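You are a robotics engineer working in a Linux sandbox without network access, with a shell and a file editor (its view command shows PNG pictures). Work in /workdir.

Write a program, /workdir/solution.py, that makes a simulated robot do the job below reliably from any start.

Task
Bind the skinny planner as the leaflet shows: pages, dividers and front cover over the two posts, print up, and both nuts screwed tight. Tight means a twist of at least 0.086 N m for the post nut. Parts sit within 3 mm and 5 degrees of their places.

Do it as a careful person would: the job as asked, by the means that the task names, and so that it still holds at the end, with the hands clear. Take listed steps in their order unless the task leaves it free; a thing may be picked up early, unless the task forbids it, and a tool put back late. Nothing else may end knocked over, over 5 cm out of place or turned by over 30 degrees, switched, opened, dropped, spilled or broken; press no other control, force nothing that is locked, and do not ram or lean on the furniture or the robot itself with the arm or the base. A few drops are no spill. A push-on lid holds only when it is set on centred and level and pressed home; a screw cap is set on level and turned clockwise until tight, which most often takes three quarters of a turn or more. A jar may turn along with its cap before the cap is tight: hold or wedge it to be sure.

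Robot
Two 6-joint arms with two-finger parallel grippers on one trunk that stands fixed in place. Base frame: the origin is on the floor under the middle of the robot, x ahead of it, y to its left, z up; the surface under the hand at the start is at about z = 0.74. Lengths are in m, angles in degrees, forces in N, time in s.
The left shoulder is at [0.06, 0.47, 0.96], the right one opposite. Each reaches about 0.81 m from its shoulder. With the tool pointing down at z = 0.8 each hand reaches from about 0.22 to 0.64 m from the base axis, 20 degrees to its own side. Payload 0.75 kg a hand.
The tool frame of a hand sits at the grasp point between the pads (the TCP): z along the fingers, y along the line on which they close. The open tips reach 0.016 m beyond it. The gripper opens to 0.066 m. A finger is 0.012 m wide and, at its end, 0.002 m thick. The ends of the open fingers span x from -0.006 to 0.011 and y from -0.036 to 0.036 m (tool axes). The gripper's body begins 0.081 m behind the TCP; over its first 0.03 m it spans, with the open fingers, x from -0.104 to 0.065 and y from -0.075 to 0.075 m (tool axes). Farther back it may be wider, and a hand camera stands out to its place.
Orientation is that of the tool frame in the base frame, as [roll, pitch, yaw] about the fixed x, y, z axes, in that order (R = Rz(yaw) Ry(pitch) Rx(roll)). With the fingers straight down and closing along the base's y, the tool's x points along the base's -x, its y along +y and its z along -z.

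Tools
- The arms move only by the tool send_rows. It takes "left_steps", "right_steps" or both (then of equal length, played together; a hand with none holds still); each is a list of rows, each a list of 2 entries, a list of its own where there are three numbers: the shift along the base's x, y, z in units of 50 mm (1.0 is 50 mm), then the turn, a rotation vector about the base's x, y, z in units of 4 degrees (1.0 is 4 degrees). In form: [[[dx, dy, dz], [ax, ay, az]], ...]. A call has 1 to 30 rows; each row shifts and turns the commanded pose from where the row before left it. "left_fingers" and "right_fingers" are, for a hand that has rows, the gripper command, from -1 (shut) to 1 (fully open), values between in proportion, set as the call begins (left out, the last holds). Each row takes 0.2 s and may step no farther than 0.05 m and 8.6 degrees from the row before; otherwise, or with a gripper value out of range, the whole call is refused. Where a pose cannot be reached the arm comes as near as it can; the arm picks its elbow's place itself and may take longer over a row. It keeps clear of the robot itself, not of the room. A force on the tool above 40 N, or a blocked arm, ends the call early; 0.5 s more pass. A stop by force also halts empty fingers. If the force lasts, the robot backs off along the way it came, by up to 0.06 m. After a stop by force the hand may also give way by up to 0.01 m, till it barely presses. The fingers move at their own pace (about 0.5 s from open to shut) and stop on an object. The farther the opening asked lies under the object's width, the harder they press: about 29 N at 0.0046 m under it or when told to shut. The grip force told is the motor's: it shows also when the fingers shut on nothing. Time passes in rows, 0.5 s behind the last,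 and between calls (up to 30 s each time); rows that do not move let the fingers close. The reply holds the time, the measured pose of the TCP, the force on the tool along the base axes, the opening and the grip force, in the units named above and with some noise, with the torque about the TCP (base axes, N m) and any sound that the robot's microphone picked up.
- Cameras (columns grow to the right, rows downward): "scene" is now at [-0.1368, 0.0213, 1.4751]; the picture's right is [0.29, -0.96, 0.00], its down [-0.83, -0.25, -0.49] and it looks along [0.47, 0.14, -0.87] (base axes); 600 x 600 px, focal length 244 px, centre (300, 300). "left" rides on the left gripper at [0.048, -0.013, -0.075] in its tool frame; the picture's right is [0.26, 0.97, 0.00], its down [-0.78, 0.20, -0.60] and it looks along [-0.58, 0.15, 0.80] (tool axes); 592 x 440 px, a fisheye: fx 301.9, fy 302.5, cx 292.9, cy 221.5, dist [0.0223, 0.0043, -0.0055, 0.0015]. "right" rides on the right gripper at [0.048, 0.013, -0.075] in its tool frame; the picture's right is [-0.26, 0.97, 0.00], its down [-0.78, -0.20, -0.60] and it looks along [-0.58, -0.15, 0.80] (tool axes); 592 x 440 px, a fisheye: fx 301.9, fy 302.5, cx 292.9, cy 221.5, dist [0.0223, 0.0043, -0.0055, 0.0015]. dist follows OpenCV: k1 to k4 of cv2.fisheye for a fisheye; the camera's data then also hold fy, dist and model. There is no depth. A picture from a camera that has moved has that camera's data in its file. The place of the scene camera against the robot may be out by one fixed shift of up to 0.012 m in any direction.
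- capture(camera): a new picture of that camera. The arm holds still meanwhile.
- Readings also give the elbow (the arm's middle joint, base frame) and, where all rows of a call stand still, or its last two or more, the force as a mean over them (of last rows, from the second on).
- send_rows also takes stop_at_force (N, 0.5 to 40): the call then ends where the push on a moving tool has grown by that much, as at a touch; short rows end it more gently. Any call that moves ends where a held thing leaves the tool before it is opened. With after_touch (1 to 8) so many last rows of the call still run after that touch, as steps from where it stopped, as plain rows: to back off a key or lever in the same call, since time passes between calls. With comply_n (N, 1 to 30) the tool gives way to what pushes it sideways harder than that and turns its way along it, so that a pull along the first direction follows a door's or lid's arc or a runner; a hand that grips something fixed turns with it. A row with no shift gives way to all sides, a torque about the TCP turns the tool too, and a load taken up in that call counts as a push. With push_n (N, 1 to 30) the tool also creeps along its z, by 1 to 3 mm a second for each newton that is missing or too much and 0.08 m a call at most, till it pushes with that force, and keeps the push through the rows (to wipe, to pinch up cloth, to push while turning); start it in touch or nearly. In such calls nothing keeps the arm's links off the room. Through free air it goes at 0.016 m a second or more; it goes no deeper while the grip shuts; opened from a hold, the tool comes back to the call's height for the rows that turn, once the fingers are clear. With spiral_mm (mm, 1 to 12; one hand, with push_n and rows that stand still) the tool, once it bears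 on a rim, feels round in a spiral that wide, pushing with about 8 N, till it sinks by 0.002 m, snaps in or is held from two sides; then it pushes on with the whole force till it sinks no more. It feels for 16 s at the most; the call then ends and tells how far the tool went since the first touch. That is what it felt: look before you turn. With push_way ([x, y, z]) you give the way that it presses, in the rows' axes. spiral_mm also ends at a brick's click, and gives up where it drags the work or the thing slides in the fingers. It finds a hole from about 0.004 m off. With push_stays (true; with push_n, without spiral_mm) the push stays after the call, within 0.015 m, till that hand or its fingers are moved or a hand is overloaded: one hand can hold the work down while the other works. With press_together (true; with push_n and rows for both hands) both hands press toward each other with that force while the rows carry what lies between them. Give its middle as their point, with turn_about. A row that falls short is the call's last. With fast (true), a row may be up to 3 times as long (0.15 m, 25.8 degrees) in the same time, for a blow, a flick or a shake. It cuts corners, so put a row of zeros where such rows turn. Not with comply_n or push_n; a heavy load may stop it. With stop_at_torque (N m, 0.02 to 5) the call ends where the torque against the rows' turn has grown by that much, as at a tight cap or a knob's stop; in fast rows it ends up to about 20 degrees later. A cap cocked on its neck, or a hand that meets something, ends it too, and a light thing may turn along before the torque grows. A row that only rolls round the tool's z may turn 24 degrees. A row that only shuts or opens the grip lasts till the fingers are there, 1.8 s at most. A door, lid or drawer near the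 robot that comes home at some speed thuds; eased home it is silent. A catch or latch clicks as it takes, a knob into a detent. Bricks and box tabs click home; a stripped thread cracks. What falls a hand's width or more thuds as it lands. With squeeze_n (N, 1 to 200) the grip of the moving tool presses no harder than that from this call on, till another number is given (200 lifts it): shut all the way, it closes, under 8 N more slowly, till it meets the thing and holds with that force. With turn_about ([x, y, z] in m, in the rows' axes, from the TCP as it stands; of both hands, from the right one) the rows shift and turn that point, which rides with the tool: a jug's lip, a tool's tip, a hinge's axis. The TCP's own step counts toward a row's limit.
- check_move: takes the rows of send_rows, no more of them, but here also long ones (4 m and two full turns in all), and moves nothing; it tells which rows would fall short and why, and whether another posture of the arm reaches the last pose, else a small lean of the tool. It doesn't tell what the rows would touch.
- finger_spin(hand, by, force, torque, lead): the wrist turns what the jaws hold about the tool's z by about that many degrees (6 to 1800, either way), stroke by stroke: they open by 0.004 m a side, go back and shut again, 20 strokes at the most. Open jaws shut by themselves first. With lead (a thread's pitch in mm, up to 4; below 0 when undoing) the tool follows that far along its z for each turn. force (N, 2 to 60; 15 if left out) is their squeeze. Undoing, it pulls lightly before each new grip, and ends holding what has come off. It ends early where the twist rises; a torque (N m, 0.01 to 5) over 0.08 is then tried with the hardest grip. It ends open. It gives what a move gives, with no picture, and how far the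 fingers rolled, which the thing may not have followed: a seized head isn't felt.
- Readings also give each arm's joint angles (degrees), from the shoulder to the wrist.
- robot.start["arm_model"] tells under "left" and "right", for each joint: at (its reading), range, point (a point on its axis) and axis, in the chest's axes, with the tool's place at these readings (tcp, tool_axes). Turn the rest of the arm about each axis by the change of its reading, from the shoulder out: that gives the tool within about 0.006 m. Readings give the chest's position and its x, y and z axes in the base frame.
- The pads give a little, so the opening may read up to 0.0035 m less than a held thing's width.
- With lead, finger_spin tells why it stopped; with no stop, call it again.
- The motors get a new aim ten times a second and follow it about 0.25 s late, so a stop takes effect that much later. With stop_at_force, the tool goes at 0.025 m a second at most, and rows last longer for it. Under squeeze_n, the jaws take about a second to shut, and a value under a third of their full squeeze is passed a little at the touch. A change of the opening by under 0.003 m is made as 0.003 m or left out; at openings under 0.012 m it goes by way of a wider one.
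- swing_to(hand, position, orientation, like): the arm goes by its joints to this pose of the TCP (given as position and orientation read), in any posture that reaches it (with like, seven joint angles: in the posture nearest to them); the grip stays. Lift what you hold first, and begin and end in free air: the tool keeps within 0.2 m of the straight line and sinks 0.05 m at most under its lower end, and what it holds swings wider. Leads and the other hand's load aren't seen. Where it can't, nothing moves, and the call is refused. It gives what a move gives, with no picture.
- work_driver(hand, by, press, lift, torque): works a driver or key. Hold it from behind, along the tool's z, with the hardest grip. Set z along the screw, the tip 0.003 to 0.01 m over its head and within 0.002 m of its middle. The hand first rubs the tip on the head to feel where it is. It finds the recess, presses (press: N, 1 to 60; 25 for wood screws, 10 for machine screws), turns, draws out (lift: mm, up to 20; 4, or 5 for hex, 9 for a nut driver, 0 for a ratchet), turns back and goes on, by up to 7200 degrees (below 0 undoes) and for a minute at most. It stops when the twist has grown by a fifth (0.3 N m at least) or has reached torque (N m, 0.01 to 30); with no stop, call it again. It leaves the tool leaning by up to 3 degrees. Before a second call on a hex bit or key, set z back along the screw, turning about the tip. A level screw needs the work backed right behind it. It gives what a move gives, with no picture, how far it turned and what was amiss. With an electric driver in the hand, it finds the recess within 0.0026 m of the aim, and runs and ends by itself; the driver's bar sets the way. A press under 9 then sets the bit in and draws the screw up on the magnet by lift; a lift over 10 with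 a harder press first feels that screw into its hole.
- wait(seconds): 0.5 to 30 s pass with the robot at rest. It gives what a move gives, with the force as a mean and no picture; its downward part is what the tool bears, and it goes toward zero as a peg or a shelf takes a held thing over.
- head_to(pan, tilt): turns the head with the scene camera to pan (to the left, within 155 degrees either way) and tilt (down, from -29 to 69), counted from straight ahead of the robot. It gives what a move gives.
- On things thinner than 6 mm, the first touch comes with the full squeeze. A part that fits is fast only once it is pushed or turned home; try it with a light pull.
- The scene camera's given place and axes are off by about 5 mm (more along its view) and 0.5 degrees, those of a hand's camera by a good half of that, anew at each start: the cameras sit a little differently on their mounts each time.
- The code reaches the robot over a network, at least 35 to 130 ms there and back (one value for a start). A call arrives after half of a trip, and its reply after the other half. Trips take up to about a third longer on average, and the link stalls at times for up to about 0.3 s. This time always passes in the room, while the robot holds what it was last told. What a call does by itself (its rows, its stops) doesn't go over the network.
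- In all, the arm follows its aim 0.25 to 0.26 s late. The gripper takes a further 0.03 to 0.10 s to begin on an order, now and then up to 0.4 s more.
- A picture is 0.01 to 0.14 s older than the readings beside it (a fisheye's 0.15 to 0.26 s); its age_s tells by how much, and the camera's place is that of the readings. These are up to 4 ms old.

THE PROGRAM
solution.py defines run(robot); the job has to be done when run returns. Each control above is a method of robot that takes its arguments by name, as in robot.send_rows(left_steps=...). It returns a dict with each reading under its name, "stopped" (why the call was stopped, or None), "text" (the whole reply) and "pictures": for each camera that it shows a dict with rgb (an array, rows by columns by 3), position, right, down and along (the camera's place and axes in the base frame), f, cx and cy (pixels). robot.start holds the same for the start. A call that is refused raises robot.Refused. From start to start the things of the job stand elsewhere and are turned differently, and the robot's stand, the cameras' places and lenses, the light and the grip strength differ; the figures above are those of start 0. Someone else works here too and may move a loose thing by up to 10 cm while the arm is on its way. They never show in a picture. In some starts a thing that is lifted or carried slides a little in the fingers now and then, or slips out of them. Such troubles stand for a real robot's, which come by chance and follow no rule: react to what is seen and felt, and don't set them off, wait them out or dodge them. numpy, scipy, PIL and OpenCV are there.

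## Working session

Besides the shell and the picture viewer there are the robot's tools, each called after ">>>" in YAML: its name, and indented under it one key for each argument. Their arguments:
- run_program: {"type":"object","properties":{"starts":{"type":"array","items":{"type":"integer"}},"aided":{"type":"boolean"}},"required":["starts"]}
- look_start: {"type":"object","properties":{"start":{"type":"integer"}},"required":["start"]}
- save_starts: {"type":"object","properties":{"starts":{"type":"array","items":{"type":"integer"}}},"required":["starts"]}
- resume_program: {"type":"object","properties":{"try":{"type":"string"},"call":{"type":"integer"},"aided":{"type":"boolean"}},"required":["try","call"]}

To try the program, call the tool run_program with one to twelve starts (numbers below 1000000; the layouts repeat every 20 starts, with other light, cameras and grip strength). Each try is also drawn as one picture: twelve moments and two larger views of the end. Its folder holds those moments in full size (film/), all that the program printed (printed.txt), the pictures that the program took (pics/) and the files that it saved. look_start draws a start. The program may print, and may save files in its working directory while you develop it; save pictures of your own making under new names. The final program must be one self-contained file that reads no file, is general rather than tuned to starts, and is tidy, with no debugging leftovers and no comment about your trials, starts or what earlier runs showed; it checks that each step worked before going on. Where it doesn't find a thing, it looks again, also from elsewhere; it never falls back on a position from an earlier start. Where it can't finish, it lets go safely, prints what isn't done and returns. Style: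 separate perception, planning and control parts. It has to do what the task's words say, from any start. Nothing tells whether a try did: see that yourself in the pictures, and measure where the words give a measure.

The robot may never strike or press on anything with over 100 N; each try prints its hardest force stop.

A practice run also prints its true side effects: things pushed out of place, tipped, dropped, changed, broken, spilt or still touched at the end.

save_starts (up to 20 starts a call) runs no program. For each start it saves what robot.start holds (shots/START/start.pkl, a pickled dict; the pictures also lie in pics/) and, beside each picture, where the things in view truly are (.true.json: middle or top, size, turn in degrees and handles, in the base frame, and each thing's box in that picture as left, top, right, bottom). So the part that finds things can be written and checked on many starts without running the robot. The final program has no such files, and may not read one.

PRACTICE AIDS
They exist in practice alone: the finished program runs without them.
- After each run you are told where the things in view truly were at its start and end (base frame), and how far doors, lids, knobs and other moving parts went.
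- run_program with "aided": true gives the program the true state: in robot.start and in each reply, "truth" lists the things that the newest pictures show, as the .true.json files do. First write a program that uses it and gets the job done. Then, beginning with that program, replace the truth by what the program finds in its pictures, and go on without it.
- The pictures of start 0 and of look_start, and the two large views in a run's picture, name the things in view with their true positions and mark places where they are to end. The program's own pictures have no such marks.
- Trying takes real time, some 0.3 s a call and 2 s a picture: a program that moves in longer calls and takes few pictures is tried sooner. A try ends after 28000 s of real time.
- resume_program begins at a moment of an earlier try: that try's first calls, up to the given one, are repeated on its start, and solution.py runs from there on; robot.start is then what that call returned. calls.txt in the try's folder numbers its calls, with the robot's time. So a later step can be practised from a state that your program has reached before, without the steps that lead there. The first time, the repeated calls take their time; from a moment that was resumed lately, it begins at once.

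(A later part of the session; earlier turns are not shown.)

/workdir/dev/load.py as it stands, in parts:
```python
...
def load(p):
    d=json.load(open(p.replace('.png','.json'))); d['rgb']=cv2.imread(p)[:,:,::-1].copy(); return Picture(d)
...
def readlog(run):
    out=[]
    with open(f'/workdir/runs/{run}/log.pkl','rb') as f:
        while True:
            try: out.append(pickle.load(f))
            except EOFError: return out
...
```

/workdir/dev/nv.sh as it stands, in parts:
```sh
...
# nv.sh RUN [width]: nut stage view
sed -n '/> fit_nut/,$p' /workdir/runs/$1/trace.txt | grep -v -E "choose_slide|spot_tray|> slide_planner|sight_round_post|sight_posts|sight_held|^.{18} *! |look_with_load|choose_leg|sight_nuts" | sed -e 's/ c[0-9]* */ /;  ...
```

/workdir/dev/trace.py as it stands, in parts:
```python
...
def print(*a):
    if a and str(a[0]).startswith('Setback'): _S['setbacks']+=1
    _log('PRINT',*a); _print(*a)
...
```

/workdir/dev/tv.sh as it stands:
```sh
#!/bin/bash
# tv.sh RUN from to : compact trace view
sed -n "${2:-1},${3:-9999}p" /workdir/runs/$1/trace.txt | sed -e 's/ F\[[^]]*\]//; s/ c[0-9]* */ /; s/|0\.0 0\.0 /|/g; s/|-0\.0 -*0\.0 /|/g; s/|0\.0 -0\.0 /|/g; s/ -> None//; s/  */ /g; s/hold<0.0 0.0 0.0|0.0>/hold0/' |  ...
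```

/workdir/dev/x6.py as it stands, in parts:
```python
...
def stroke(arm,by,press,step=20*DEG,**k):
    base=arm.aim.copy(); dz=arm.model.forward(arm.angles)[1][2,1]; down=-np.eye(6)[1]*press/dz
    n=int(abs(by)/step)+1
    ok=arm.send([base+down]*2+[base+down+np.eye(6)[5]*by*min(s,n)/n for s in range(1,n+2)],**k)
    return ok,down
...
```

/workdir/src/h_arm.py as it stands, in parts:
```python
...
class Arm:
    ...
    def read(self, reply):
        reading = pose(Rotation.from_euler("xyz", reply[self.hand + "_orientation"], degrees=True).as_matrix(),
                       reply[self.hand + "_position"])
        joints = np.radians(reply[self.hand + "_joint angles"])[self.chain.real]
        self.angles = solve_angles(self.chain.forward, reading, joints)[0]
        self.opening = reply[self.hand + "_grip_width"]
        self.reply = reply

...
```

```bash
cd /workdir; for r in 301 304 311 312 313 316; do echo "== $r $(python - <<E
exec(open('/workdir/dev/load.py').read())
L=readlog('021_start$r'); print(np.percentile([r['left_gripper_force'] for n,k,r in L if isinstance(r,dict) and 'left_gripper_force' in r and .013<r['left_grip_width']<.015],75))
E
)"; python dev/nv2.py 021_start$r 1 | grep -v -E "wedge_planner|MODE|left its place" | sed -e 's/ w[0-9.>]* / /; s/^p[0-9]* //' | cut -c1-120 | head -32; done
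```

```text
== 301 33.2
= wiggle left -> None z789.1
!the nut isn't between the fingers.
[0.8 0.3] 210/210 t.06 p0 - L59 z86.8>87.0 F-0.3>0.5 T0.10 | nut +211 b(404,402|164) 
[3.2 -0.5] 51/70 t.06 p0 STOP L7 z85.9>85.9 F0.1>0.6 T-0.04 | nut +52 b(402,401|164) 
[1.2 1.8] 7/30 t.06 p0 STOP L0 z86.3>86.3 F0.2>0.4 T-0.09 | nut +6 b(404,401|163) 
[0.5 0.5] 30/30 t.09 p0 - L-30 z86.3>86.5 F0.7>0.1 T0.19 | nut +8 b(413,407|144)  TRAY+22
[2.8 -0.9] 25/70 t.06 p0 STOP L-56 z86.0>86.1 F-0.2>-0.3 T-0.05 | nut +2 b(425,424|153)  TRAY+36
PRINT ABORTED by dev cap
== 304 25.2
[1.2 -0.7] 212/213 t.06 p0 - L60 z88.0>88.3 F-0.2>-0.4 T0.14 | nut +210 b(331,43|-10) 
[3.6 -1.1] 66/70 t.06 p0 STOP L-6 z85.9>86.9 F-0.4>-0.7 T-0.12 | nut +63 b(329,45|-13) 
[4.2 1.1] 29/30 t.06 p0 - L-35 z86.3>86.3 F0.6>0.9 T0.22 | nut +12 b(331,45|-15) 
[3.9 1.4] 24/30 t.09 p0 STOP L-60 z85.8>85.9 F0.6>-0.2 T-0.16 | nut +0 b(331,47|-16) 
[4.3 1.5] 29/30 t.12 p0 - L-90 z86.1>85.8 F0.8>1.4 T0.20 | nut +1 b(331,47|-20)  TRAY-4
[5. -0.9] 30/30 t.30 p0 - L-120 z85.8>85.9 F0.4>-0.2 T0.21 | nut +1 b(331,48|-24) 
[4. 0.7] 30/30 t.09 p0 - L-151 z83.9>84.2 F0.3>-0.5 T0.21 | nut +1 b(332,49|-27)  TRAY-8
[1.4 0.3] 30/30 t.12 p0 - L-181 z84.3>84.4 F0.3>-0.5 T0.11 | nut +1 b(332,50|-30) 
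[1.4 -1.1] 12/70 t.06 p0 STOP L-194 z86.0>85.8 F0.2>-0.1 T-0.10 | nut +0 b(318,28|-5)  TRAY-11
[3.2 -0.4] 30/30 t.06 p0 - L-224 z84.5>85.0 F-0.4>-0.3 T0.15 | nut +1 b(318,31|-11) 
[3.9 -0.1] 28/30 t.09 p0 STOP L-252 z86.9>87.0 F0.0>-0.4 T-0.10 | nut +1 b(319,31|-16)  TRAY-16
[3.8 -0.2] 30/30 t.12 p0 - L-282 z85.1>85.2 F0.7>0.9 T0.15 | nut +0 b(317,32|-21) 
[2. 0.8] 29/30 t.30 p0 - L-312 z85.6>86.2 F0.1>0.0 T0.25 | nut +1 b(317,31|-25)  TRAY-23
[4.2 0.1] 70/70 t.06 p0 - L-383 z85.4>85.6 F0.9>-0.6 T0.15 | nut +1 b(320,16|-15)  TRAY-29
[3.7 0.4] 3/30 t.06 p0 STOP L-386 z85.5>85.6 F0.2>0.0 T-0.07 | nut +1 b(322,18|-15) 
[4.7 0.5] 6/30 t.09 p0 STOP L-393 z85.5>85.6 F0.3>0.4 T-0.09 | nut +0 b(321,18|-18) 
[4.5 1.7] 30/30 t.12 p0 - L-424 z85.4>85.6 F0.7>-0.2 T0.12 | nut +0 b(320,21|-22) 
[3.6 0.4] 30/30 t.30 p0 - L-454 z86.1>85.9 F0.6>1.9 T0.12 | nut +1 b(321,24|-26) 
[4.5 -0.] 30/30 t.09 p0 - L-484 z84.1>84.3 F-0.2>-0.7 T0.13 | nut +1 b(318,25|-34)  TRAY-35
[4.7 -1.] 27/70 t.06 p0 STOP L-511 z85.3>85.6 F0.0>-0.2 T-0.09 | nut +0 b(318,5|-9) 
[4.5 2.] 28/30 t.06 p0 STOP L-540 z85.7>85.6 F0.5>1.0 T-0.09 | nut +1 b(320,6|-10) 
[3.1 2.2] 30/30 t.09 p0 - L-570 z85.4>85.6 F0.1>0.3 T0.14 | nut +1 b(320,7|-14)  TRAY-38
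[3.4 0.2] 30/30 t.12 p0 - L-600 z85.5>85.8 F-0.2>0.4 T0.14 | nut +0 b(318,7|-19)  TRAY-41
[2.5 1.7] 29/30 t.30 p0 - L-630 z86.1>86.2 F0.1>0.1 T0.16 | nut +1 b(319,7|-22) 
[4.1 -0.4] 71/70 t.06 p0 - L-701 z85.3>88.4 F-0.6>2.6 T0.21 | nut +0 b(323,-6|-14)  TRAY-50
[3.4 -0.5] 4/30 t.06 p0 STOP L-706 z86.9>86.9 F0.8>-0.2 T-0.08 | nut +0 b(324,-5|-15) 
[4.1 -0.4] 30/30 t.09 p0 - L-737 z85.8>86.5 F-0.2>0.3 T0.18 | nut +1 b(323,-3|-21)  TRAY-53
[4.6 -1.8] 28/70 t.06 p0 STOP L-766 z85.4>85.7 F0.9>-0.1 T-0.11 | nut +0 b(322,-10|-9) 
[3.6 2.3] 6/30 t.06 p0 STOP L-773 z85.7>85.7 F-0.2>-0.4 T-0.11 | nut +1 b(323,-11|-12) 
[3.1 1.2] 6/30 t.09 p0 STOP L-779 z85.7>85.6 F-0.3>0.5 T-0.13 | nut -1 b(324,-10|-14) 
[2.6 1.1] 29/30 t.12 p0 - L-809 z85.6>85.5 F-0.5>1.5 T0.27 | nut +2 b(325,-9|-16)  TRAY-56
[3.7 0.6] 30/30 t.30 p0 - L-839 z85.4>85.9 F0.0>-0.5 T0.18 | nut +1 b(326,-8|-21) 
== 311 30.0
= wiggle left -> None z788.6
!the nut isn't between the fingers.
[2.3 -1.] 270/270 t.06 p0 - L1348 z86.9>92.2 F0.4>0.5 T0.19 | nut +267 b(389,266|153)  TRAY+3
[2.7 -2.9] 270/270 t.06 p0 - L536 z86.1>91.1 F0.5>1.3 T0.06 | nut +268 b(394,268|151)  TRAY+6
[3.1 -3.7] 208/206 t.06 p0 - L58 z86.6>90.5 F0.3>0.5 T0.09 | nut +207 b(392,269|149) 
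[1.8 0.6] 70/70 t.06 p0 - L-12 z85.6>85.0 F-0.1>-0.5 T0.10 | nut +63 b(406,284|170) 
[2.1 -1.2] 18/30 t.06 p0 STOP L-31 z86.3>86.1 F0.3>1.2 T-0.17 | nut +8 b(408,283|168)  TRAY+9
[3.1 -0.5] 30/30 t.09 p0 - L-61 z85.8>85.7 F0.5>-0.1 T0.14 | nut +15 b(410,282|161)  TRAY+13
[2.6 -1.3] 30/30 t.12 p0 STOP L-91 z85.7>86.2 F0.2>0.4 T-0.07 | nut +6 b(412,279|155) 
[1.7 -0.3] 30/30 t.30 p0 - L-122 z85.2>85.6 F0.3>0.1 T0.05 | nut +2 b(429,284|129)  TRAY+33
PRINT ABORTED by dev cap
== 312 33.1
[1.9 -1.6] 214/213 t.06 p0 - L59 z87.2>87.4 F0.3>0.4 T-0.01 | nut +213 b(347,88|-19) 
[2.6 -1.9] 69/70 t.06 p0 - L-10 z84.7>85.0 F0.1>0.1 T0.11 | nut +63 b(344,89|-23) 
[2.2 2.3] 9/30 t.06 p0 STOP L-19 z85.4>85.7 F0.4>0.4 T-0.12 | nut +0 b(347,89|-23) 
[2. 1.3] 30/30 t.09 p0 - L-49 z85.5>85.3 F0.4>2.2 T0.13 | nut +13 b(347,89|-25) 
[1.4 0.9] 30/30 t.12 p0 - L-80 z85.5>85.5 F1.3>-0.7 T0.15 | nut +4 b(345,89|-29)  TRAY-6
[3.1 -0.2] 30/30 t.30 p0 - L-111 z85.9>85.9 F-0.5>0.2 T0.16 | nut +2 b(333,85|-48)  TRAY-24
[3.3 -2.1] 25/70 t.06 p0 STOP L-136 z86.3>86.5 F-0.9>-0.3 T-0.14 | nut +0 b(337,58|-18)  TRAY-28
[3.1 0.1] 30/30 t.06 p0 - L-167 z85.8>85.8 F-0.3>-0.8 T0.21 | nut +1 b(337,58|-24)  TRAY-32
[3. -0.2] 23/70 t.06 p0 STOP L-190 z85.2>85.4 F-0.4>-0.1 T-0.18 | nut +1 b(336,50|-15)  TRAY-35
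[3.2 0.7] 2/30 t.06 p0 STOP L-193 z85.7>85.7 F-0.3>-0.2 T-0.09 | nut +0 b(337,51|-14) 
[3.1 0.2] 29/30 t.09 p0 - L-222 z85.6>85.9 F0.6>0.2 T0.18 | nut +1 b(337,52|-20) 
[4.3 -1.2] 30/30 t.12 p0 - L-253 z85.9>85.9 F-0.3>-0.3 T0.23 | nut +1 b(331,51|-29)  TRAY-43
[3.5 -0.7] 21/70 t.06 p0 STOP L-274 z86.2>86.5 F-0.5>0.6 T-0.17 | nut +1 b(334,38|-14) 
[3.7 -0.9] 22/30 t.06 p0 STOP L-296 z86.3>86.3 F0.6>-0.2 T-0.17 | nut +1 b(336,40|-15) 
[4.2 -1.1] 30/30 t.09 p0 - L-327 z85.1>85.1 F-0.3>0.4 T0.17 | nut +1 b(333,38|-22)  TRAY-50
[2. 2.5] 29/30 t.12 p0 - L-356 z85.7>85.4 F0.3>-0.2 T0.18 | nut +1 b(321,31|-45)  TRAY-74
[2.8 -0.8] 21/70 t.06 p0 STOP L-378 z86.1>86.1 F0.5>-0.5 T-0.17 | nut +0 b(320,3|-11) 
[2.4 1.2] 14/30 t.06 p0 STOP L-393 z86.0>85.9 F-0.2>0.9 T-0.14 | nut +1 b(321,4|-11) 
[2. 1.3] 20/30 t.09 p0 STOP L-413 z86.1>85.9 F0.1>-0.2 T-0.12 | nut +0 b(321,6|-13) 
[2.7 0.1] 30/30 t.12 p0 - L-443 z86.0>85.9 F0.3>1.3 T0.25 | nut +1 b(321,6|-17)  TRAY-78
[3.4 -0.3] 30/30 t.30 p0 - L-474 z85.1>85.2 F-0.4>-0.5 T0.18 | nut +0 b(308,-2|-43)  TRAY-104
[4.1 -1.6] 16/70 t.06 p0 STOP L-490 z85.8>85.8 F-0.3>0.1 T-0.12 | nut +0 b(325,-28|-7)  TRAY-107
[2.8 -0.] 20/30 t.06 p0 STOP L-511 z85.2>85.2 F0.3>0.4 T-0.12 | nut +1 b(325,-27|-10) 
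[3.2 0.8] 27/30 t.09 p0 STOP L-538 z85.2>85.2 F1.7>0.3 T-0.17 | nut +0 b(326,-28|-15)  TRAY-111
[2.8 1.2] 29/30 t.12 p0 - L-568 z85.1>85.2 F0.8>0.8 T0.21 | nut +1 b(327,-27|-17) 
[3.5 -0.2] 30/30 t.30 p0 - L-599 z84.6>84.2 F0.4>-0.6 T0.15 | nut +1 b(314,-34|-40)  TRAY-135
[4.4 -1.5] 71/70 t.06 p0 - L-670 z85.1>85.8 F-0.3>0.0 T0.11 | nut +0 b(293,-42|-60)  TRAY-147
!the nut isn't between the fingers.
PRINT ABORTED by dev cap
== 313 29.2
[1. 0.2] 211/211 t.06 p0 - L60 z83.8>83.9 F0.4>0.2 T0.10 | nut +212 b(313,63|-7) 
[1. -0.2] 68/70 t.06 p0 STOP L-8 z83.9>83.7 F0.4>0.9 T-0.11 | nut +63 b(312,62|-11) 
[2.9 0.2] 29/30 t.06 p0 - L-37 z84.2>84.6 F0.1>-0.2 T0.26 | nut +6 b(309,57|-22)  TRAY-12
[2.8 0.1] 71/70 t.06 p0 - L-109 z84.3>84.3 F0.4>0.1 T0.07 | nut +8 b(314,43|-18)  TRAY-23
[3.3 -0.8] 70/70 t.06 p0 - L-180 z84.3>84.4 F0.0>0.2 T0.24 | nut +2 b(302,21|-52)  TRAY-64
!the nut isn't between the fingers.
[3.1 -0.9] 60/70 t.06 p0 STOP L-240 z85.2>85.0 F-1.0>0.3 T-0.22 | nut +2 b(317,-9|-4)  TRAY-68
[2.9 0.5] 29/30 t.06 p0 - L-270 z83.7>83.9 F0.7>-0.1 T0.16 | nut +1 b(316,-9|-10)  TRAY-71
[1. 1.4] 29/30 t.09 p0 - L-300 z85.7>85.6 F0.3>1.6 T0.25 | nut +1 b(317,-11|-12)  TRAY-74
[2.8 -0.5] 70/70 t.06 p0 - L-371 z86.1>85.8 F-0.6>0.2 T0.20 | nut +2 b(313,-26|-14)  TRAY-90
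[1.2 -1.9] 70/70 t.06 p0 - L-441 z86.1>86.0 F-0.1>0.1 T0.19 | nut +1 b(329,-42|-25)  TRAY-116
[3.2 -0.8] 48/70 t.06 p0 STOP L-490 z84.9>84.7 F0.1>0.4 T-0.19 | nut +1 b(325,-42|-26) 
PRINT ABORTED by dev cap
== 316 26.2
[-0.8 -1.3] 211/211 t.06 p0 - L60 z89.1>89.1 F-0.9>0.2 T0.14 | nut +210 b(415,275|163) 
[3.2 -2.4] 68/70 t.06 p0 STOP L-8 z86.1>86.7 F-0.1>0.1 T-0.06 | nut +61 b(412,275|159)  TRAY+4
[2.3 -1.2] 30/30 t.06 p0 - L-38 z85.1>85.0 F0.6>0.5 T0.16 | nut +4 b(413,273|153) 
[2.8 -2.3] 29/30 t.09 p0 - L-68 z86.0>86.0 F-0.6>-0.3 T0.15 | nut +0 b(416,269|147)  TRAY+7
[2.7 -1.7] 30/30 t.12 p0 - L-98 z84.7>84.8 F-0.3>0.2 T0.18 | nut +1 b(416,266|141) 
[2.4 -2.1] 30/30 t.30 p0 - L-129 z87.3>87.1 F0.1>0.9 T0.15 | nut +1 b(418,261|135) 
[3.7 -2.6] 13/70 t.06 p0 STOP L-142 z85.5>85.6 F0.5>0.4 T-0.12 | nut +0 b(416,281|160) 
[3. -1.4] 29/30 t.06 p0 - L-172 z87.0>87.1 F-0.1>-0.6 T0.22 | nut +1 b(416,279|157) 
[3.5 -2.] 30/30 t.09 p0 - L-203 z85.6>88.0 F0.3>-1.7 T0.09 | nut +0 b(417,276|150)  TRAY+11
[2.8 -1.3] 30/30 t.12 p0 - L-233 z85.7>86.7 F-0.1>-0.6 T0.21 | nut +2 b(417,272|145) 
[3. -0.8] 30/30 t.30 p0 - L-263 z85.8>86.8 F1.2>-0.1 T0.23 | nut +0 b(418,268|139) 
[3.4 -1.2] 30/30 t.09 p0 - L-293 z84.6>85.1 F0.5>0.7 T0.11 | nut +1 b(421,264|130)  TRAY+16
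[3.3 -2.4] 27/70 t.06 p0 STOP L-320 z86.6>87.7 F0.2>-0.2 T-0.14 | nut +0 b(413,287|160) 
[2.6 -1.4] 30/30 t.06 p0 - L-351 z86.3>86.7 F0.5>-0.1 T0.21 | nut +2 b(414,285|153) 
[3.3 -2.1] 29/30 t.09 p0 - L-380 z85.7>86.1 F0.1>-0.2 T0.18 | nut -1 b(414,281|146)  TRAY+20
[3.2 -2.4] 30/30 t.12 p0 - L-410 z86.2>87.5 F-0.8>0.5 T0.10 | nut +2 b(415,277|139) 
!the nut isn't between the fingers.
[3.6 -1.9] 71/70 t.06 p0 - L-482 z85.7>86.3 F-0.7>0.1 T0.12 | nut +1 b(444,272|85)  TRAY+33
!the nut isn't between the fingers.
[1.2 -1.3] 71/70 t.06 p0 - L-553 z85.9>86.6 F0.2>0.2 T0.17 | nut +2 b(398,308|157)  TRAY+37
!the nut isn't between the fingers.
[3.3 -1.7] 71/70 t.06 p0 - L-625 z85.9>87.2 F0.5>-1.4 T0.19 | nut +0 b(386,301|157)  TRAY+40
!the nut isn't between the fingers.
PRINT ABORTED by dev cap
```

```bash
cd /workdir
grep -h -o -i -E "(sound|heard|thud|crack|click)[^/]{0,60}" runs/0{17,18,19,20,21}*/trace.txt | sort | uniq -c | head; n=$(grep -n "> bind_sheet note" runs/021_start315/trace.txt | head -1 | cut -d: -f1); bash dev/tv.sh 021_start315 $n $((n+32)) 190
```

```text
 103.0 p37 > bind_sheet note pages
 109.4 p37 = choose_leg note pages <350.7 511.2 763.3|1.6> <365.6 226.4 780.0|-3.2> [] -> leg 0.1 left hold0 <350.7 511.2 763.3|1.6>-><365.6 226.4 780.0|-3.2> last 
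 112.1 p39 = sight_sheet note pages <350.7 511.2 763.3|1.6> -> fit 1.00 <350.7 511.2 763.2|-0.3 0.2 1.6> 
 120.6 p39 = pick note pages leg 0.1 left hold0 <350.6 511.2 763.1|1.6>-><365.6 226.4 780.0|-3.2> last toolT<356.9 513.3 818.8|0.5 -1.2 0.8> w55.9 gripT<2.8 0.0 6.7|0.0> 
 120.6 p39 > thread_sheet 
 124.4 p40 TRUE notepage(385,138,790|-3,t2)
 124.4 p40 = sight_held note pages <385.7 141.5 799.2|0.3 1.1 -3.0> -> fit 0.95 <385.1 141.8 793.6|0.3 1.9 -2.9> 
 124.4 p40 = look_with_load -> . toolT<388.6 141.3 805.9|0.3 1.1 -3.0> w55.4 gripT<3.1 -0.2 12.4|-0.0 -0.8 -0.1> 
 124.4 p40 = sight_stack back cover <365.6 226.4 743.0|-3.2> -> fit 0.98 <366.0 226.6 742.8|-0.2 -0.0 -3.2> 
 124.4 p40 = sight_posts <366.0 226.7 774.9|-3.3> -> fit 0.98 <365.7 226.6 774.9|-3.5> 
 144.3 p40 NOTE send_rows stopped in row 7 (left hand): the held thing left the tool; the commanded pose is now the measured one
 144.3 p40 ! set_on Setback the left arm fell short (stopped in row 7 (left hand): the held thing left the tool; the commanded pose is now the measured one)
 144.3 p40 ! thread_sheet Setback the left arm fell short (stopped in row 7 (left hand): the held thing left the tool; the commanded pose is now the measured one)
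 144.3 p40 ! bind_sheet Setback the left arm fell short (stopped in row 7 (left hand): the held thing left the tool; the commanded pose is now the measured one)
 144.3 p40 PRINT Setback: the left arm fell short (stopped in row 7 (left hand): the held thing left the tool; the commanded pose is now the measured one).
 148.3 p40 > bind_sheet note pages
 148.3 p40 > overview <368.1 224.8 780.0|-3.1>
 151.2 p41 TRUE notepage(373,209,745|-4,t0)
 151.2 p41 = overview -> . 
 151.2 p41 = spot_sheets note pages 0.763 [0.1681, 0.5681, 0.02483, 0.4248] 0.55 True -> [<366.8 213.1 763.0|-4.0>] 
 154.8 p43 = sight_sheet note pages <366.8 213.1 763.0|-4.0> -> fit 1.00 <372.2 213.0 748.8|-0.2 0.2 -4.0> 
 154.8 p43 = choose_leg note pages <372.2 213.0 748.8|-0.2 0.2 -4.0> <366.0 226.7 780.0|-3.3> [] -> leg 2.5 left hold0 <372.2 213.0 748.8|-0.2 0.2 -4.0>-><366.0 226.7 780.0|-3.3> last 
 156.9 p45 = sight_sheet note pages <372.2 213.0 748.8|-0.2 0.2 -4.0> -> fit 1.00 <372.2 212.9 748.5|-0.0 0.1 -4.1> 
 156.9 p45 = sight_posts <372.2 212.9 775.5|-4.1> -> fit 0.34 <371.7 213.2 775.5|-4.2> 
 156.9 p45 = note_if_bound note pages <372.2 212.9 748.5|-0.0 0.1 -4.1> -> True 
 156.9 p45 > bind_sheet teal divider
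 171.6 p45 = choose_leg teal divider <358.4 -138.1 761.0|-1.7> <372.2 212.9 778.0|-4.1> [] -> leg 2.9 right hold0 <358.4 -138.1 761.0|-1.7>-><276.2 37.9 759.0|0.0 -9.9 -1.6> relay (11s cpu)
 175.1 p47 = sight_sheet teal divider <358.4 -138.1 761.0|-1.7> -> fit 1.00 <358.1 -138.4 761.1|-0.0 -0.1 -1.7> 
 183.8 p47 = pick teal divider leg 2.9 right hold0 <358.1 -138.3 761.0|-1.7>-><276.2 37.9 759.0|0.0 -9.9 -1.6> relay toolT<359.8 -135.3 819.0|0.1 -0.2 -0.6> w55.1 gripT<-0.4 0.0 6.4|0.0> 
 186.4 p48 TRUE tealtab(279,42,806|0,t4)
 186.4 p49 = sight_held teal divider <276.3 38.3 812.5|-0.5 -10.1 -1.2> -> fit 0.97 <276.4 38.7 806.8|2.5 -3.5 -1.0> 
 186.4 p49 = look_with_load -> . toolT<274.7 38.3 818.7|-0.5 -10.1 -1.2> w55.1 gripT<-1.0 0.1 12.0|-3.0 -6.7 0.1> 
 186.4 p49 > put_down <276.2 37.9 759.0|0.0 -9.9 -1.6>
```

```bash
cd /workdir; for r in 6 301 304 316; do grep -B4 "! pick Setback the fingers didn't get down" runs/021_start$r/trace.txt | grep -E "choose_leg|sight_sheet|! pick|NOTE" | sed -e 's/ c[0-9]* */ /; s/|-*0\.0 -*0\.0 /|/g; s/  */ /g; s/.*-> leg/leg/' | cut -c1-170; echo; done; echo; for f in runs/0{18,21}_*/trace.txt; do grep -B1 "note_if_bound" $f | grep -o "sight_posts.*fit [0-9.]*" | awk '{print $NF}'; done | sort | uniq -c | awk '{printf "%s:%s ",$2,$1}'
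```

```text
leg 0.2 left hold<0.0 0.0 0.0|0.0> <344.6 -8.9 761.0|2.0>-><334.3 318.0 778.0|-1.9> last 
 359.8 p72 = sight_sheet front cover <344.6 -8.9 761.0|2.0> -> fit 0.90 <355.7 -10.3 760.0|0.1 0.1 1.7> 
leg 0.2 left hold<0.0 0.0 0.0|0.0> <355.9 -10.6 760.7|1.7>-><334.3 318.0 778.0|-1.9> last 
 363.0 p73 = sight_sheet front cover <355.9 -10.6 760.7|1.7> -> fit 0.91 <355.8 -10.2 760.4|0.1 0.1 1.7> 
 367.5 p73 ! pick Setback the fingers didn't get down round the front cover

leg 0.2 left hold<0.0 0.0 0.0|0.0> <383.7 564.7 763.5|-7.7>-><429.2 232.5 780.0|-145.6> last 
 121.7 p44 = sight_sheet note pages <383.7 564.7 763.5|-7.7> -> fit 1.00 <383.6 564.9 763.4|-0.1 0.1 -7.7> 
 126.7 p44 ! pick Setback the fingers didn't get down round the note pages
leg 1.0 left hold<0.0 0.0 0.0|0.0> <369.7 -28.3 761.0|3.6>-><447.6 207.5 778.0|-144.4> last 
 502.9 p113 = sight_sheet front cover <369.7 -28.3 761.0|3.6> -> fit 0.96 <361.3 -44.2 761.0|2.1> 
leg 1.5 left hold<0.0 0.0 0.0|0.0 -7.5 0.0> <361.3 -44.2 761.0|2.1>-><447.6 207.5 778.0|-144.4> last 
 505.7 p115 = sight_sheet front cover <361.3 -44.2 761.0|2.1> -> fit 0.97 <361.1 -44.2 760.8|-0.2 -0.0 2.1> 
 510.9 p115 ! pick Setback the fingers didn't get down round the front cover

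leg 0.2 left hold<0.0 0.0 0.0|0.0> <284.0 -61.7 755.9|0.0 -6.7 5.9>-><443.9 166.0 778.0|-9.3> last 
 430.3 p85 = sight_sheet front cover <284.0 -61.7 755.9|0.0 -6.7 5.9> -> fit 0.91 <289.9 -56.9 756.0|-0.1 -7.1 6.5> 
 435.3 p85 ! pick Setback the fingers didn't get down round the front cover

leg 2.9 right hold<0.0 0.0 0.0|0.0> <381.1 -139.3 761.0|-5.3>-><312.4 40.7 760.5|0.0 6.4 174.7> relay (14s cpu)
 179.7 p38 = sight_sheet teal divider <381.1 -139.3 761.0|-5.3> -> fit 1.00 <380.8 -139.6 761.1|-5.3> 
 184.4 p38 ! pick Setback the fingers didn't get down round the teal divider


0.34:1 0.52:1 0.54:4 0.58:1 0.60:4 0.62:2 0.64:2 0.66:1 0.68:6 0.70:3 0.72:4 0.74:5 0.76:6 0.78:8 0.80:4 0.82:7 0.84:9 0.86:9 0.88:4 0.90:7 0.92:6 0.94:3 0.96:3 0.98:3 1.00:7 
```

```bash
cd /workdir; n=$(grep -n "> fit_nut" runs/021_start318/trace.txt | head -1 | cut -d: -f1); bash dev/tv.sh 021_start318 $n $((n+42)) 200 | grep -v -E "choose_slide|spot_tray|! fit_nut|sight_stack|slide_planner"; grep -h "= spot_nuts" runs/021_start318/trace.txt | cut -c1-220 | head -3
```

```text
 379.9 p79 > fit_nut 0
 379.9 p79 > wedge_planner 0
 383.7 p81 = sight_tray left <327.7 530.9 750.0|-4.1> -> <328.3 533.6 750.0|-3.9> 
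 404.0 p83 TRUE backcove(367,352,757|168,t0) notepage(366,353,745|167,t0) tealtab(362,354,749|167,t0) weekpage(366,354,753|168,t0) orantab(361,355,757|168,t0) montpage(367,353,761|168,t0) strifron(367
 404.0 p83 = choose_leg nut <250.8 416.8 756.0|0.0> <401.2 335.2 785.0|110.5> [] -> leg 1.7 left hold<1.5 0.0 0.0|0.0> <250.8 416.8 756.0|-30.0>-><401.2 335.2 785.0|110.5> last 
 406.8 p85 = sight_nuts <250.8 416.8 756.0|-30.0> 0.11 -> [<253.0 418.1 756.6|-30.0>] 
 416.9 p85 ! pick Setback the fingers didn't close on the nut
 416.9 p85 PRINT Setback: the fingers didn't close on the nut.
 421.3 p85 > fit_nut 0
 421.3 p85 > overview <252.7 417.2 756.0|-29.3>
 424.0 p86 TRUE backcove(362,348,757|164,t0) notepage(362,348,745|163,t0) tealtab(358,349,749|163,t0) weekpage(362,348,753|163,t0) orantab(357,350,757|163,t0) montpage(362,348,761|163,t0) strifron(363
 424.0 p87 = overview -> . 
 424.0 p87 = spot_nuts 0.756 [0.05267, 0.4527, 0.2172, 0.6172] -> [<221.9 452.4 756.0|0.0>, <301.1 361.2 756.0|0.0>, <363.5 356.4 756.0|0.0>] 
 426.9 p88 = sight_nuts <221.9 452.4 756.0|0.0> 0.11 -> [<222.9 449.9 749.0|0.0>] 
 426.9 p88 = choose_leg nut <222.9 449.9 749.0|0.0> <401.2 335.2 785.0|110.5> [] -> leg 6.6 left hold<1.5 0.0 0.0|0.0 7.5 0.0> <222.9 449.9 749.0|0.0>-><275.0 90.0 756.0|-60.0> relay (4s cpu)
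 435.0 p89 = sight_nuts <222.9 449.9 749.0|0.0> 0.11 -> [<223.4 449.7 750.5|0.0>] 
 440.2 p89 NOTE send_rows stopped in row 5 (left hand): the force on the tool passed its limit at 54 N (the readings are from after the stop); the commanded pose is now the measured one
 440.2 p89 ! pick Setback the left arm fell short (stopped in row 5 (left hand): the force on the tool passed its limit at 54 N (the readings are from after the stop); the commanded pose is now the me
 440.2 p89 PRINT Setback: the left arm fell short (stopped in row 5 (left hand): the force on the tool passed its limit at 54 N (the readings are from after the stop); the commanded pose is now the me
 444.4 p89 > fit_nut 0
 444.4 p89 > overview <236.5 454.6 756.0|-0.1>
 447.1 p91 = overview -> . 
 447.1 p91 = spot_nuts 0.756 [0.03649, 0.4365, 0.2546, 0.6546] -> [<299.3 361.4 756.0|0.0>, <222.5 453.8 756.0|0.0>, <331.7 343.4 756.0|0.0>] 
 450.0 p92 = sight_nuts <299.3 361.4 756.0|0.0> 0.11 -> [<221.5 449.4 755.4|0.0>] 
 450.0 p92 = choose_leg nut <221.7 449.0 756.0|0.0> <401.2 335.2 785.0|110.5> [] -> leg 3.8 left hold<1.5 0.0 0.0|0.0 7.5 0.0> <221.7 449.0 756.0|0.0>-><275.0 90.0 756.0|-60.0> relay (3s cpu)
 457.9 p93 = sight_nuts <221.7 449.0 756.0|0.0> 0.11 -> [<222.0 449.5 755.7|0.0>] 
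 475.1 p93 ! pick Setback the fingers didn't close on the nut
 475.1 p93 PRINT Setback: the fingers didn't close on the nut.
 479.7 p93 > fit_nut 0
 479.7 p93 > overview <221.6 448.6 756.0|0.2>
 482.4 p94 TRUE postnut(222,448,751|237,t0) pagetray(327,537,749|-18,t0)
 482.4 p95 = overview -> . 
 482.4 p95 = spot_nuts 0.756 [0.02159, 0.4216, 0.2486, 0.6486] -> [<301.2 362.6 756.0|0.0>, <222.0 450.2 756.0|0.0>] 
 485.3 p96 = sight_nuts <301.2 362.6 756.0|0.0> 0.11 -> [<221.1 456.7 749.8|0.0>] 
  66.0 c54   p23    = spot_nuts 0.756 [0.1032, 0.5832, 0.2896, 0.7696] -> [<250.8 416.8 756.0|0.0 0.0 0.0>]  
 103.5 c83   p37    = spot_nuts 0.756 [0.1212, 0.6012, -0.2989, 0.1811] -> [<259.2 29.9 756.0|0.0 0.0 0.0>, <301.2 83.9 756.0|0.0 0.0 0.0>, <366.0 29.9 756.0|0.0 0.0 0.0>, <408.0 -60.1 756.0|0.0 0.0 0.0>, <294.0 131.9 75
 424.0 c285  p87    = spot_nuts 0.756 [0.05267, 0.4527, 0.2172, 0.6172] -> [<221.9 452.4 756.0|0.0 0.0 0.0>, <301.1 361.2 756.0|0.0 0.0 0.0>, <363.5 356.4 756.0|0.0 0.0 0.0>]  
```

```bash
cd /workdir; cat > dev/calls.py <<'E'
"""calls.py RUN from to : readings of calls"""
exec(open('/workdir/dev/load.py').read())
L=readlog(sys.argv[1])
for i in range(int(sys.argv[2]),int(sys.argv[3])+1):
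    n,k,r=L[i]
    if n!='send_rows' or isinstance(r,str): print(i,n,r if isinstance(r,str) else ''); continue
    h='left' if 'left_steps' in k else 'right'; st=np.array(k[h+'_steps'])
    print(i,'t%.1f'%r['time'],h[0],len(st),'cmd',np.round(st[:,0].sum(0)*50,1),'%.1f'%(st[:,1,2].sum()*4),'pos',np.round(np.array(r[h+'_position'])*1e3,1),r[h+'_orientation'],'F',r[h+'_wrist_force'],'w%.1f'%(r[h+'_grip_width']*1e3),r['stopped'] or '')
E
for r in 6 301 304 316; do for c in $(grep "! pick Setback the fingers didn't get down" runs/021_start$r/trace.txt | awk '{print substr($2,2)}'); do echo "== $r"; python dev/calls.py 021_start$r $((c-5)) $((c+1)) | grep -v capture; done; done | sed 's/  */ /g; s/\[ /[/g' | cut -c1-150; grep TRUE runs/021_start318/trace.txt | grep -o "p[0-9]* .*" | grep -o -E "^p[0-9]*|pagetray\([^)]*\)" | tr '\n' ' ' | cut -c1-600
```

```text
== 6
241 t361.6 l 2 cmd [1.9 -2.7 33. ] -0.1 pos [337.4 -13.5 817.8] [-179.2, -2.6, -177.6] F [1.5, -1.1, -5.3] w65.9 
242 t363.0 l 4 cmd [17.1 3. -16.1] -0.5 pos [353.2 -14.8 819.6] [-178.0, -1.3, -178.1] F [-7.1, 10.5, 1.4] w65.9 
244 t364.4 l 3 cmd [0. 0. 0.] 0.0 pos [353.3 -14.9 819.5] [-177.9, -1.3, -178.1] F [-6.4, 9.4, 1.5] w65.9 
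245 t366.0 l 5 cmd [-11. -4.4 -40.6] 1.0 pos [346.2 -16.1 779.9] [-178.5, -2.3, -177.2] F [-7.4, 12.3, 2.7] w65.9 
246 t367.5 l 5 cmd [13.4 -1.2 -5. ] -0.8 pos [353.8 -22.2 774.7] [-177.5, -1.3, -177.9] F [-10.2, 14.4, 3.0] w65.9 
247 t368.7 l 3 cmd [0. 0. 0.] 0.0 pos [354.1 -22.4 774.7] [-177.4, -1.3, -177.9] F [-4.2, 5.2, 3.1] w65.9 
== 301
91 check_move 
92 t121.7 l 12 cmd [115.7 170.7 -142.4] -10.1 pos [388.6 571.5 817. ] [177.3, 1.5, 174.2] F [-6.6, -3.2, 2.0] w65.9 
94 t123.2 l 3 cmd [0. 0. 0.] 0.0 pos [388.9 571.7 817.1] [177.3, 1.6, 174.2] F [-6.2, -2.6, 1.7] w65.9 
95 t124.9 l 5 cmd [-9.4 -1.9 -37.1] 1.2 pos [382.3 569.7 782.8] [177.9, 0.4, 175.0] F [-3.8, -1.6, 3.7] w65.9 
96 t126.7 l 6 cmd [13.7 3.6 -9.7] -1.0 pos [393. 572.7 772.2] [177.8, 2.4, 174.1] F [-3.6, -1.7, 3.3] w65.9 
97 t128.0 l 3 cmd [0. 0. 0.] 0.0 pos [393.2 572.8 772.2] [177.8, 2.4, 174.1] F [-4.8, -1.9, 3.3] w65.9 
== 301
319 t505.7 l 5 cmd [-11.1 -16.4 23.3] -0.5 pos [370.9 -45.1 816.8] [-178.7, 10.5, -173.8] F [8.3, -15.7, -3.4] w65.9 
322 t507.4 l 3 cmd [0. 0. 0.] 0.0 pos [370.9 -45.2 817.1] [-178.6, 10.5, -173.8] F [7.8, -15.0, -3.8] w65.9 
323 t509.0 l 5 cmd [-2. 3.6 -51.9] -0.4 pos [370.6 -40.9 780.5] [-179.5, 10.7, -174.1] F [-5.4, 9.5, 3.2] w65.9 
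324 t510.9 l 6 cmd [0.9 -9.6 -7.2] -0.3 pos [372.4 -49.9 774.4] [-177.5, 10.7, -173.9] F [-0.1, 1.3, 2.9] w65.9 
325 t512.2 l 3 cmd [0. 0. 0.] 0.0 pos [372.3 -50. 774.2] [-177.5, 10.7, -173.9] F [0.0, -0.4, 2.3] w65.9 
== 304
276 t430.3 l 20 cmd [14.7 -464. -167. ] 6.0 pos [285. -52.8 800.4] [179.4, 7.0, -168.4] F [-5.5, 17.1, 2.2] w66.0 
279 t432.2 l 3 cmd [0. 0. 0.] 0.0 pos [285.1 -53. 800.5] [179.5, 7.0, -168.4] F [-4.6, 14.9, 1.7] w66.0 
280 t433.7 l 4 cmd [6.1 1.1 -29.8] 1.0 pos [288.5 -55.4 771.7] [179.9, 7.8, -167.6] F [-4.3, 12.5, 1.8] w66.0 
281 t435.3 l 5 cmd [2.5 0. -9.6] -0.2 pos [291.8 -59.2 766.3] [-178.4, 7.1, -167.2] F [0.1, -1.7, 3.2] w66.0 
282 t436.5 l 3 cmd [0. 0. 0.] 0.0 pos [291.8 -58.9 766. ] [-178.5, 7.1, -167.2] F [0.7, -1.8, 2.8] w66.0 
== 316
109 check_move 
110 t179.7 r 14 cmd [102.7 259.4 -164.6] -6.1 pos [369.5 -134.2 808. ] [178.9, -1.9, 173.3] F [-4.9, -6.6, 2.6] w66.0 
112 t181.1 r 3 cmd [0. 0. 0.] 0.0 pos [369.6 -134. 808.1] [178.9, -1.9, 173.3] F [-5.7, -7.3, 1.6] w66.0 
113 t182.4 r 4 cmd [11.8 3.6 -24.3] -0.8 pos [379.8 -126.7 785. ] [176.6, -1.1, 172.3] F [-3.2, -2.9, 3.2] w66.0 
114 t184.4 r 7 cmd [-8.1 -8.8 -20. ] 0.9 pos [375.5 -135. 768.7] [178.3, -1.7, 173.1] F [3.1, 1.6, 7.8] w66.0 
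115 t185.6 r 3 cmd [0. 0. 0.] 0.0 pos [375.5 -135. 768.7] [178.3, -1.7, 173.1] F [1.6, 2.7, 7.3] w66.0 
p1 pagetray(329,524,749|-5,t0) p40 p42 p43 p47 p49 p51 p54 p55 p57 p61 p62 p63 p66 p68 p70 p75 p77 p78 p83 p86 pagetray(325,531,749|-17,t0) p94 pagetray(327,537,749|-18,t0) p99 pagetray(327,540,749|-18,t0) p103 pagetray(328,543,749|-19,t0) p107 p111 pagetray(330,548,749|-20,t0) 
```

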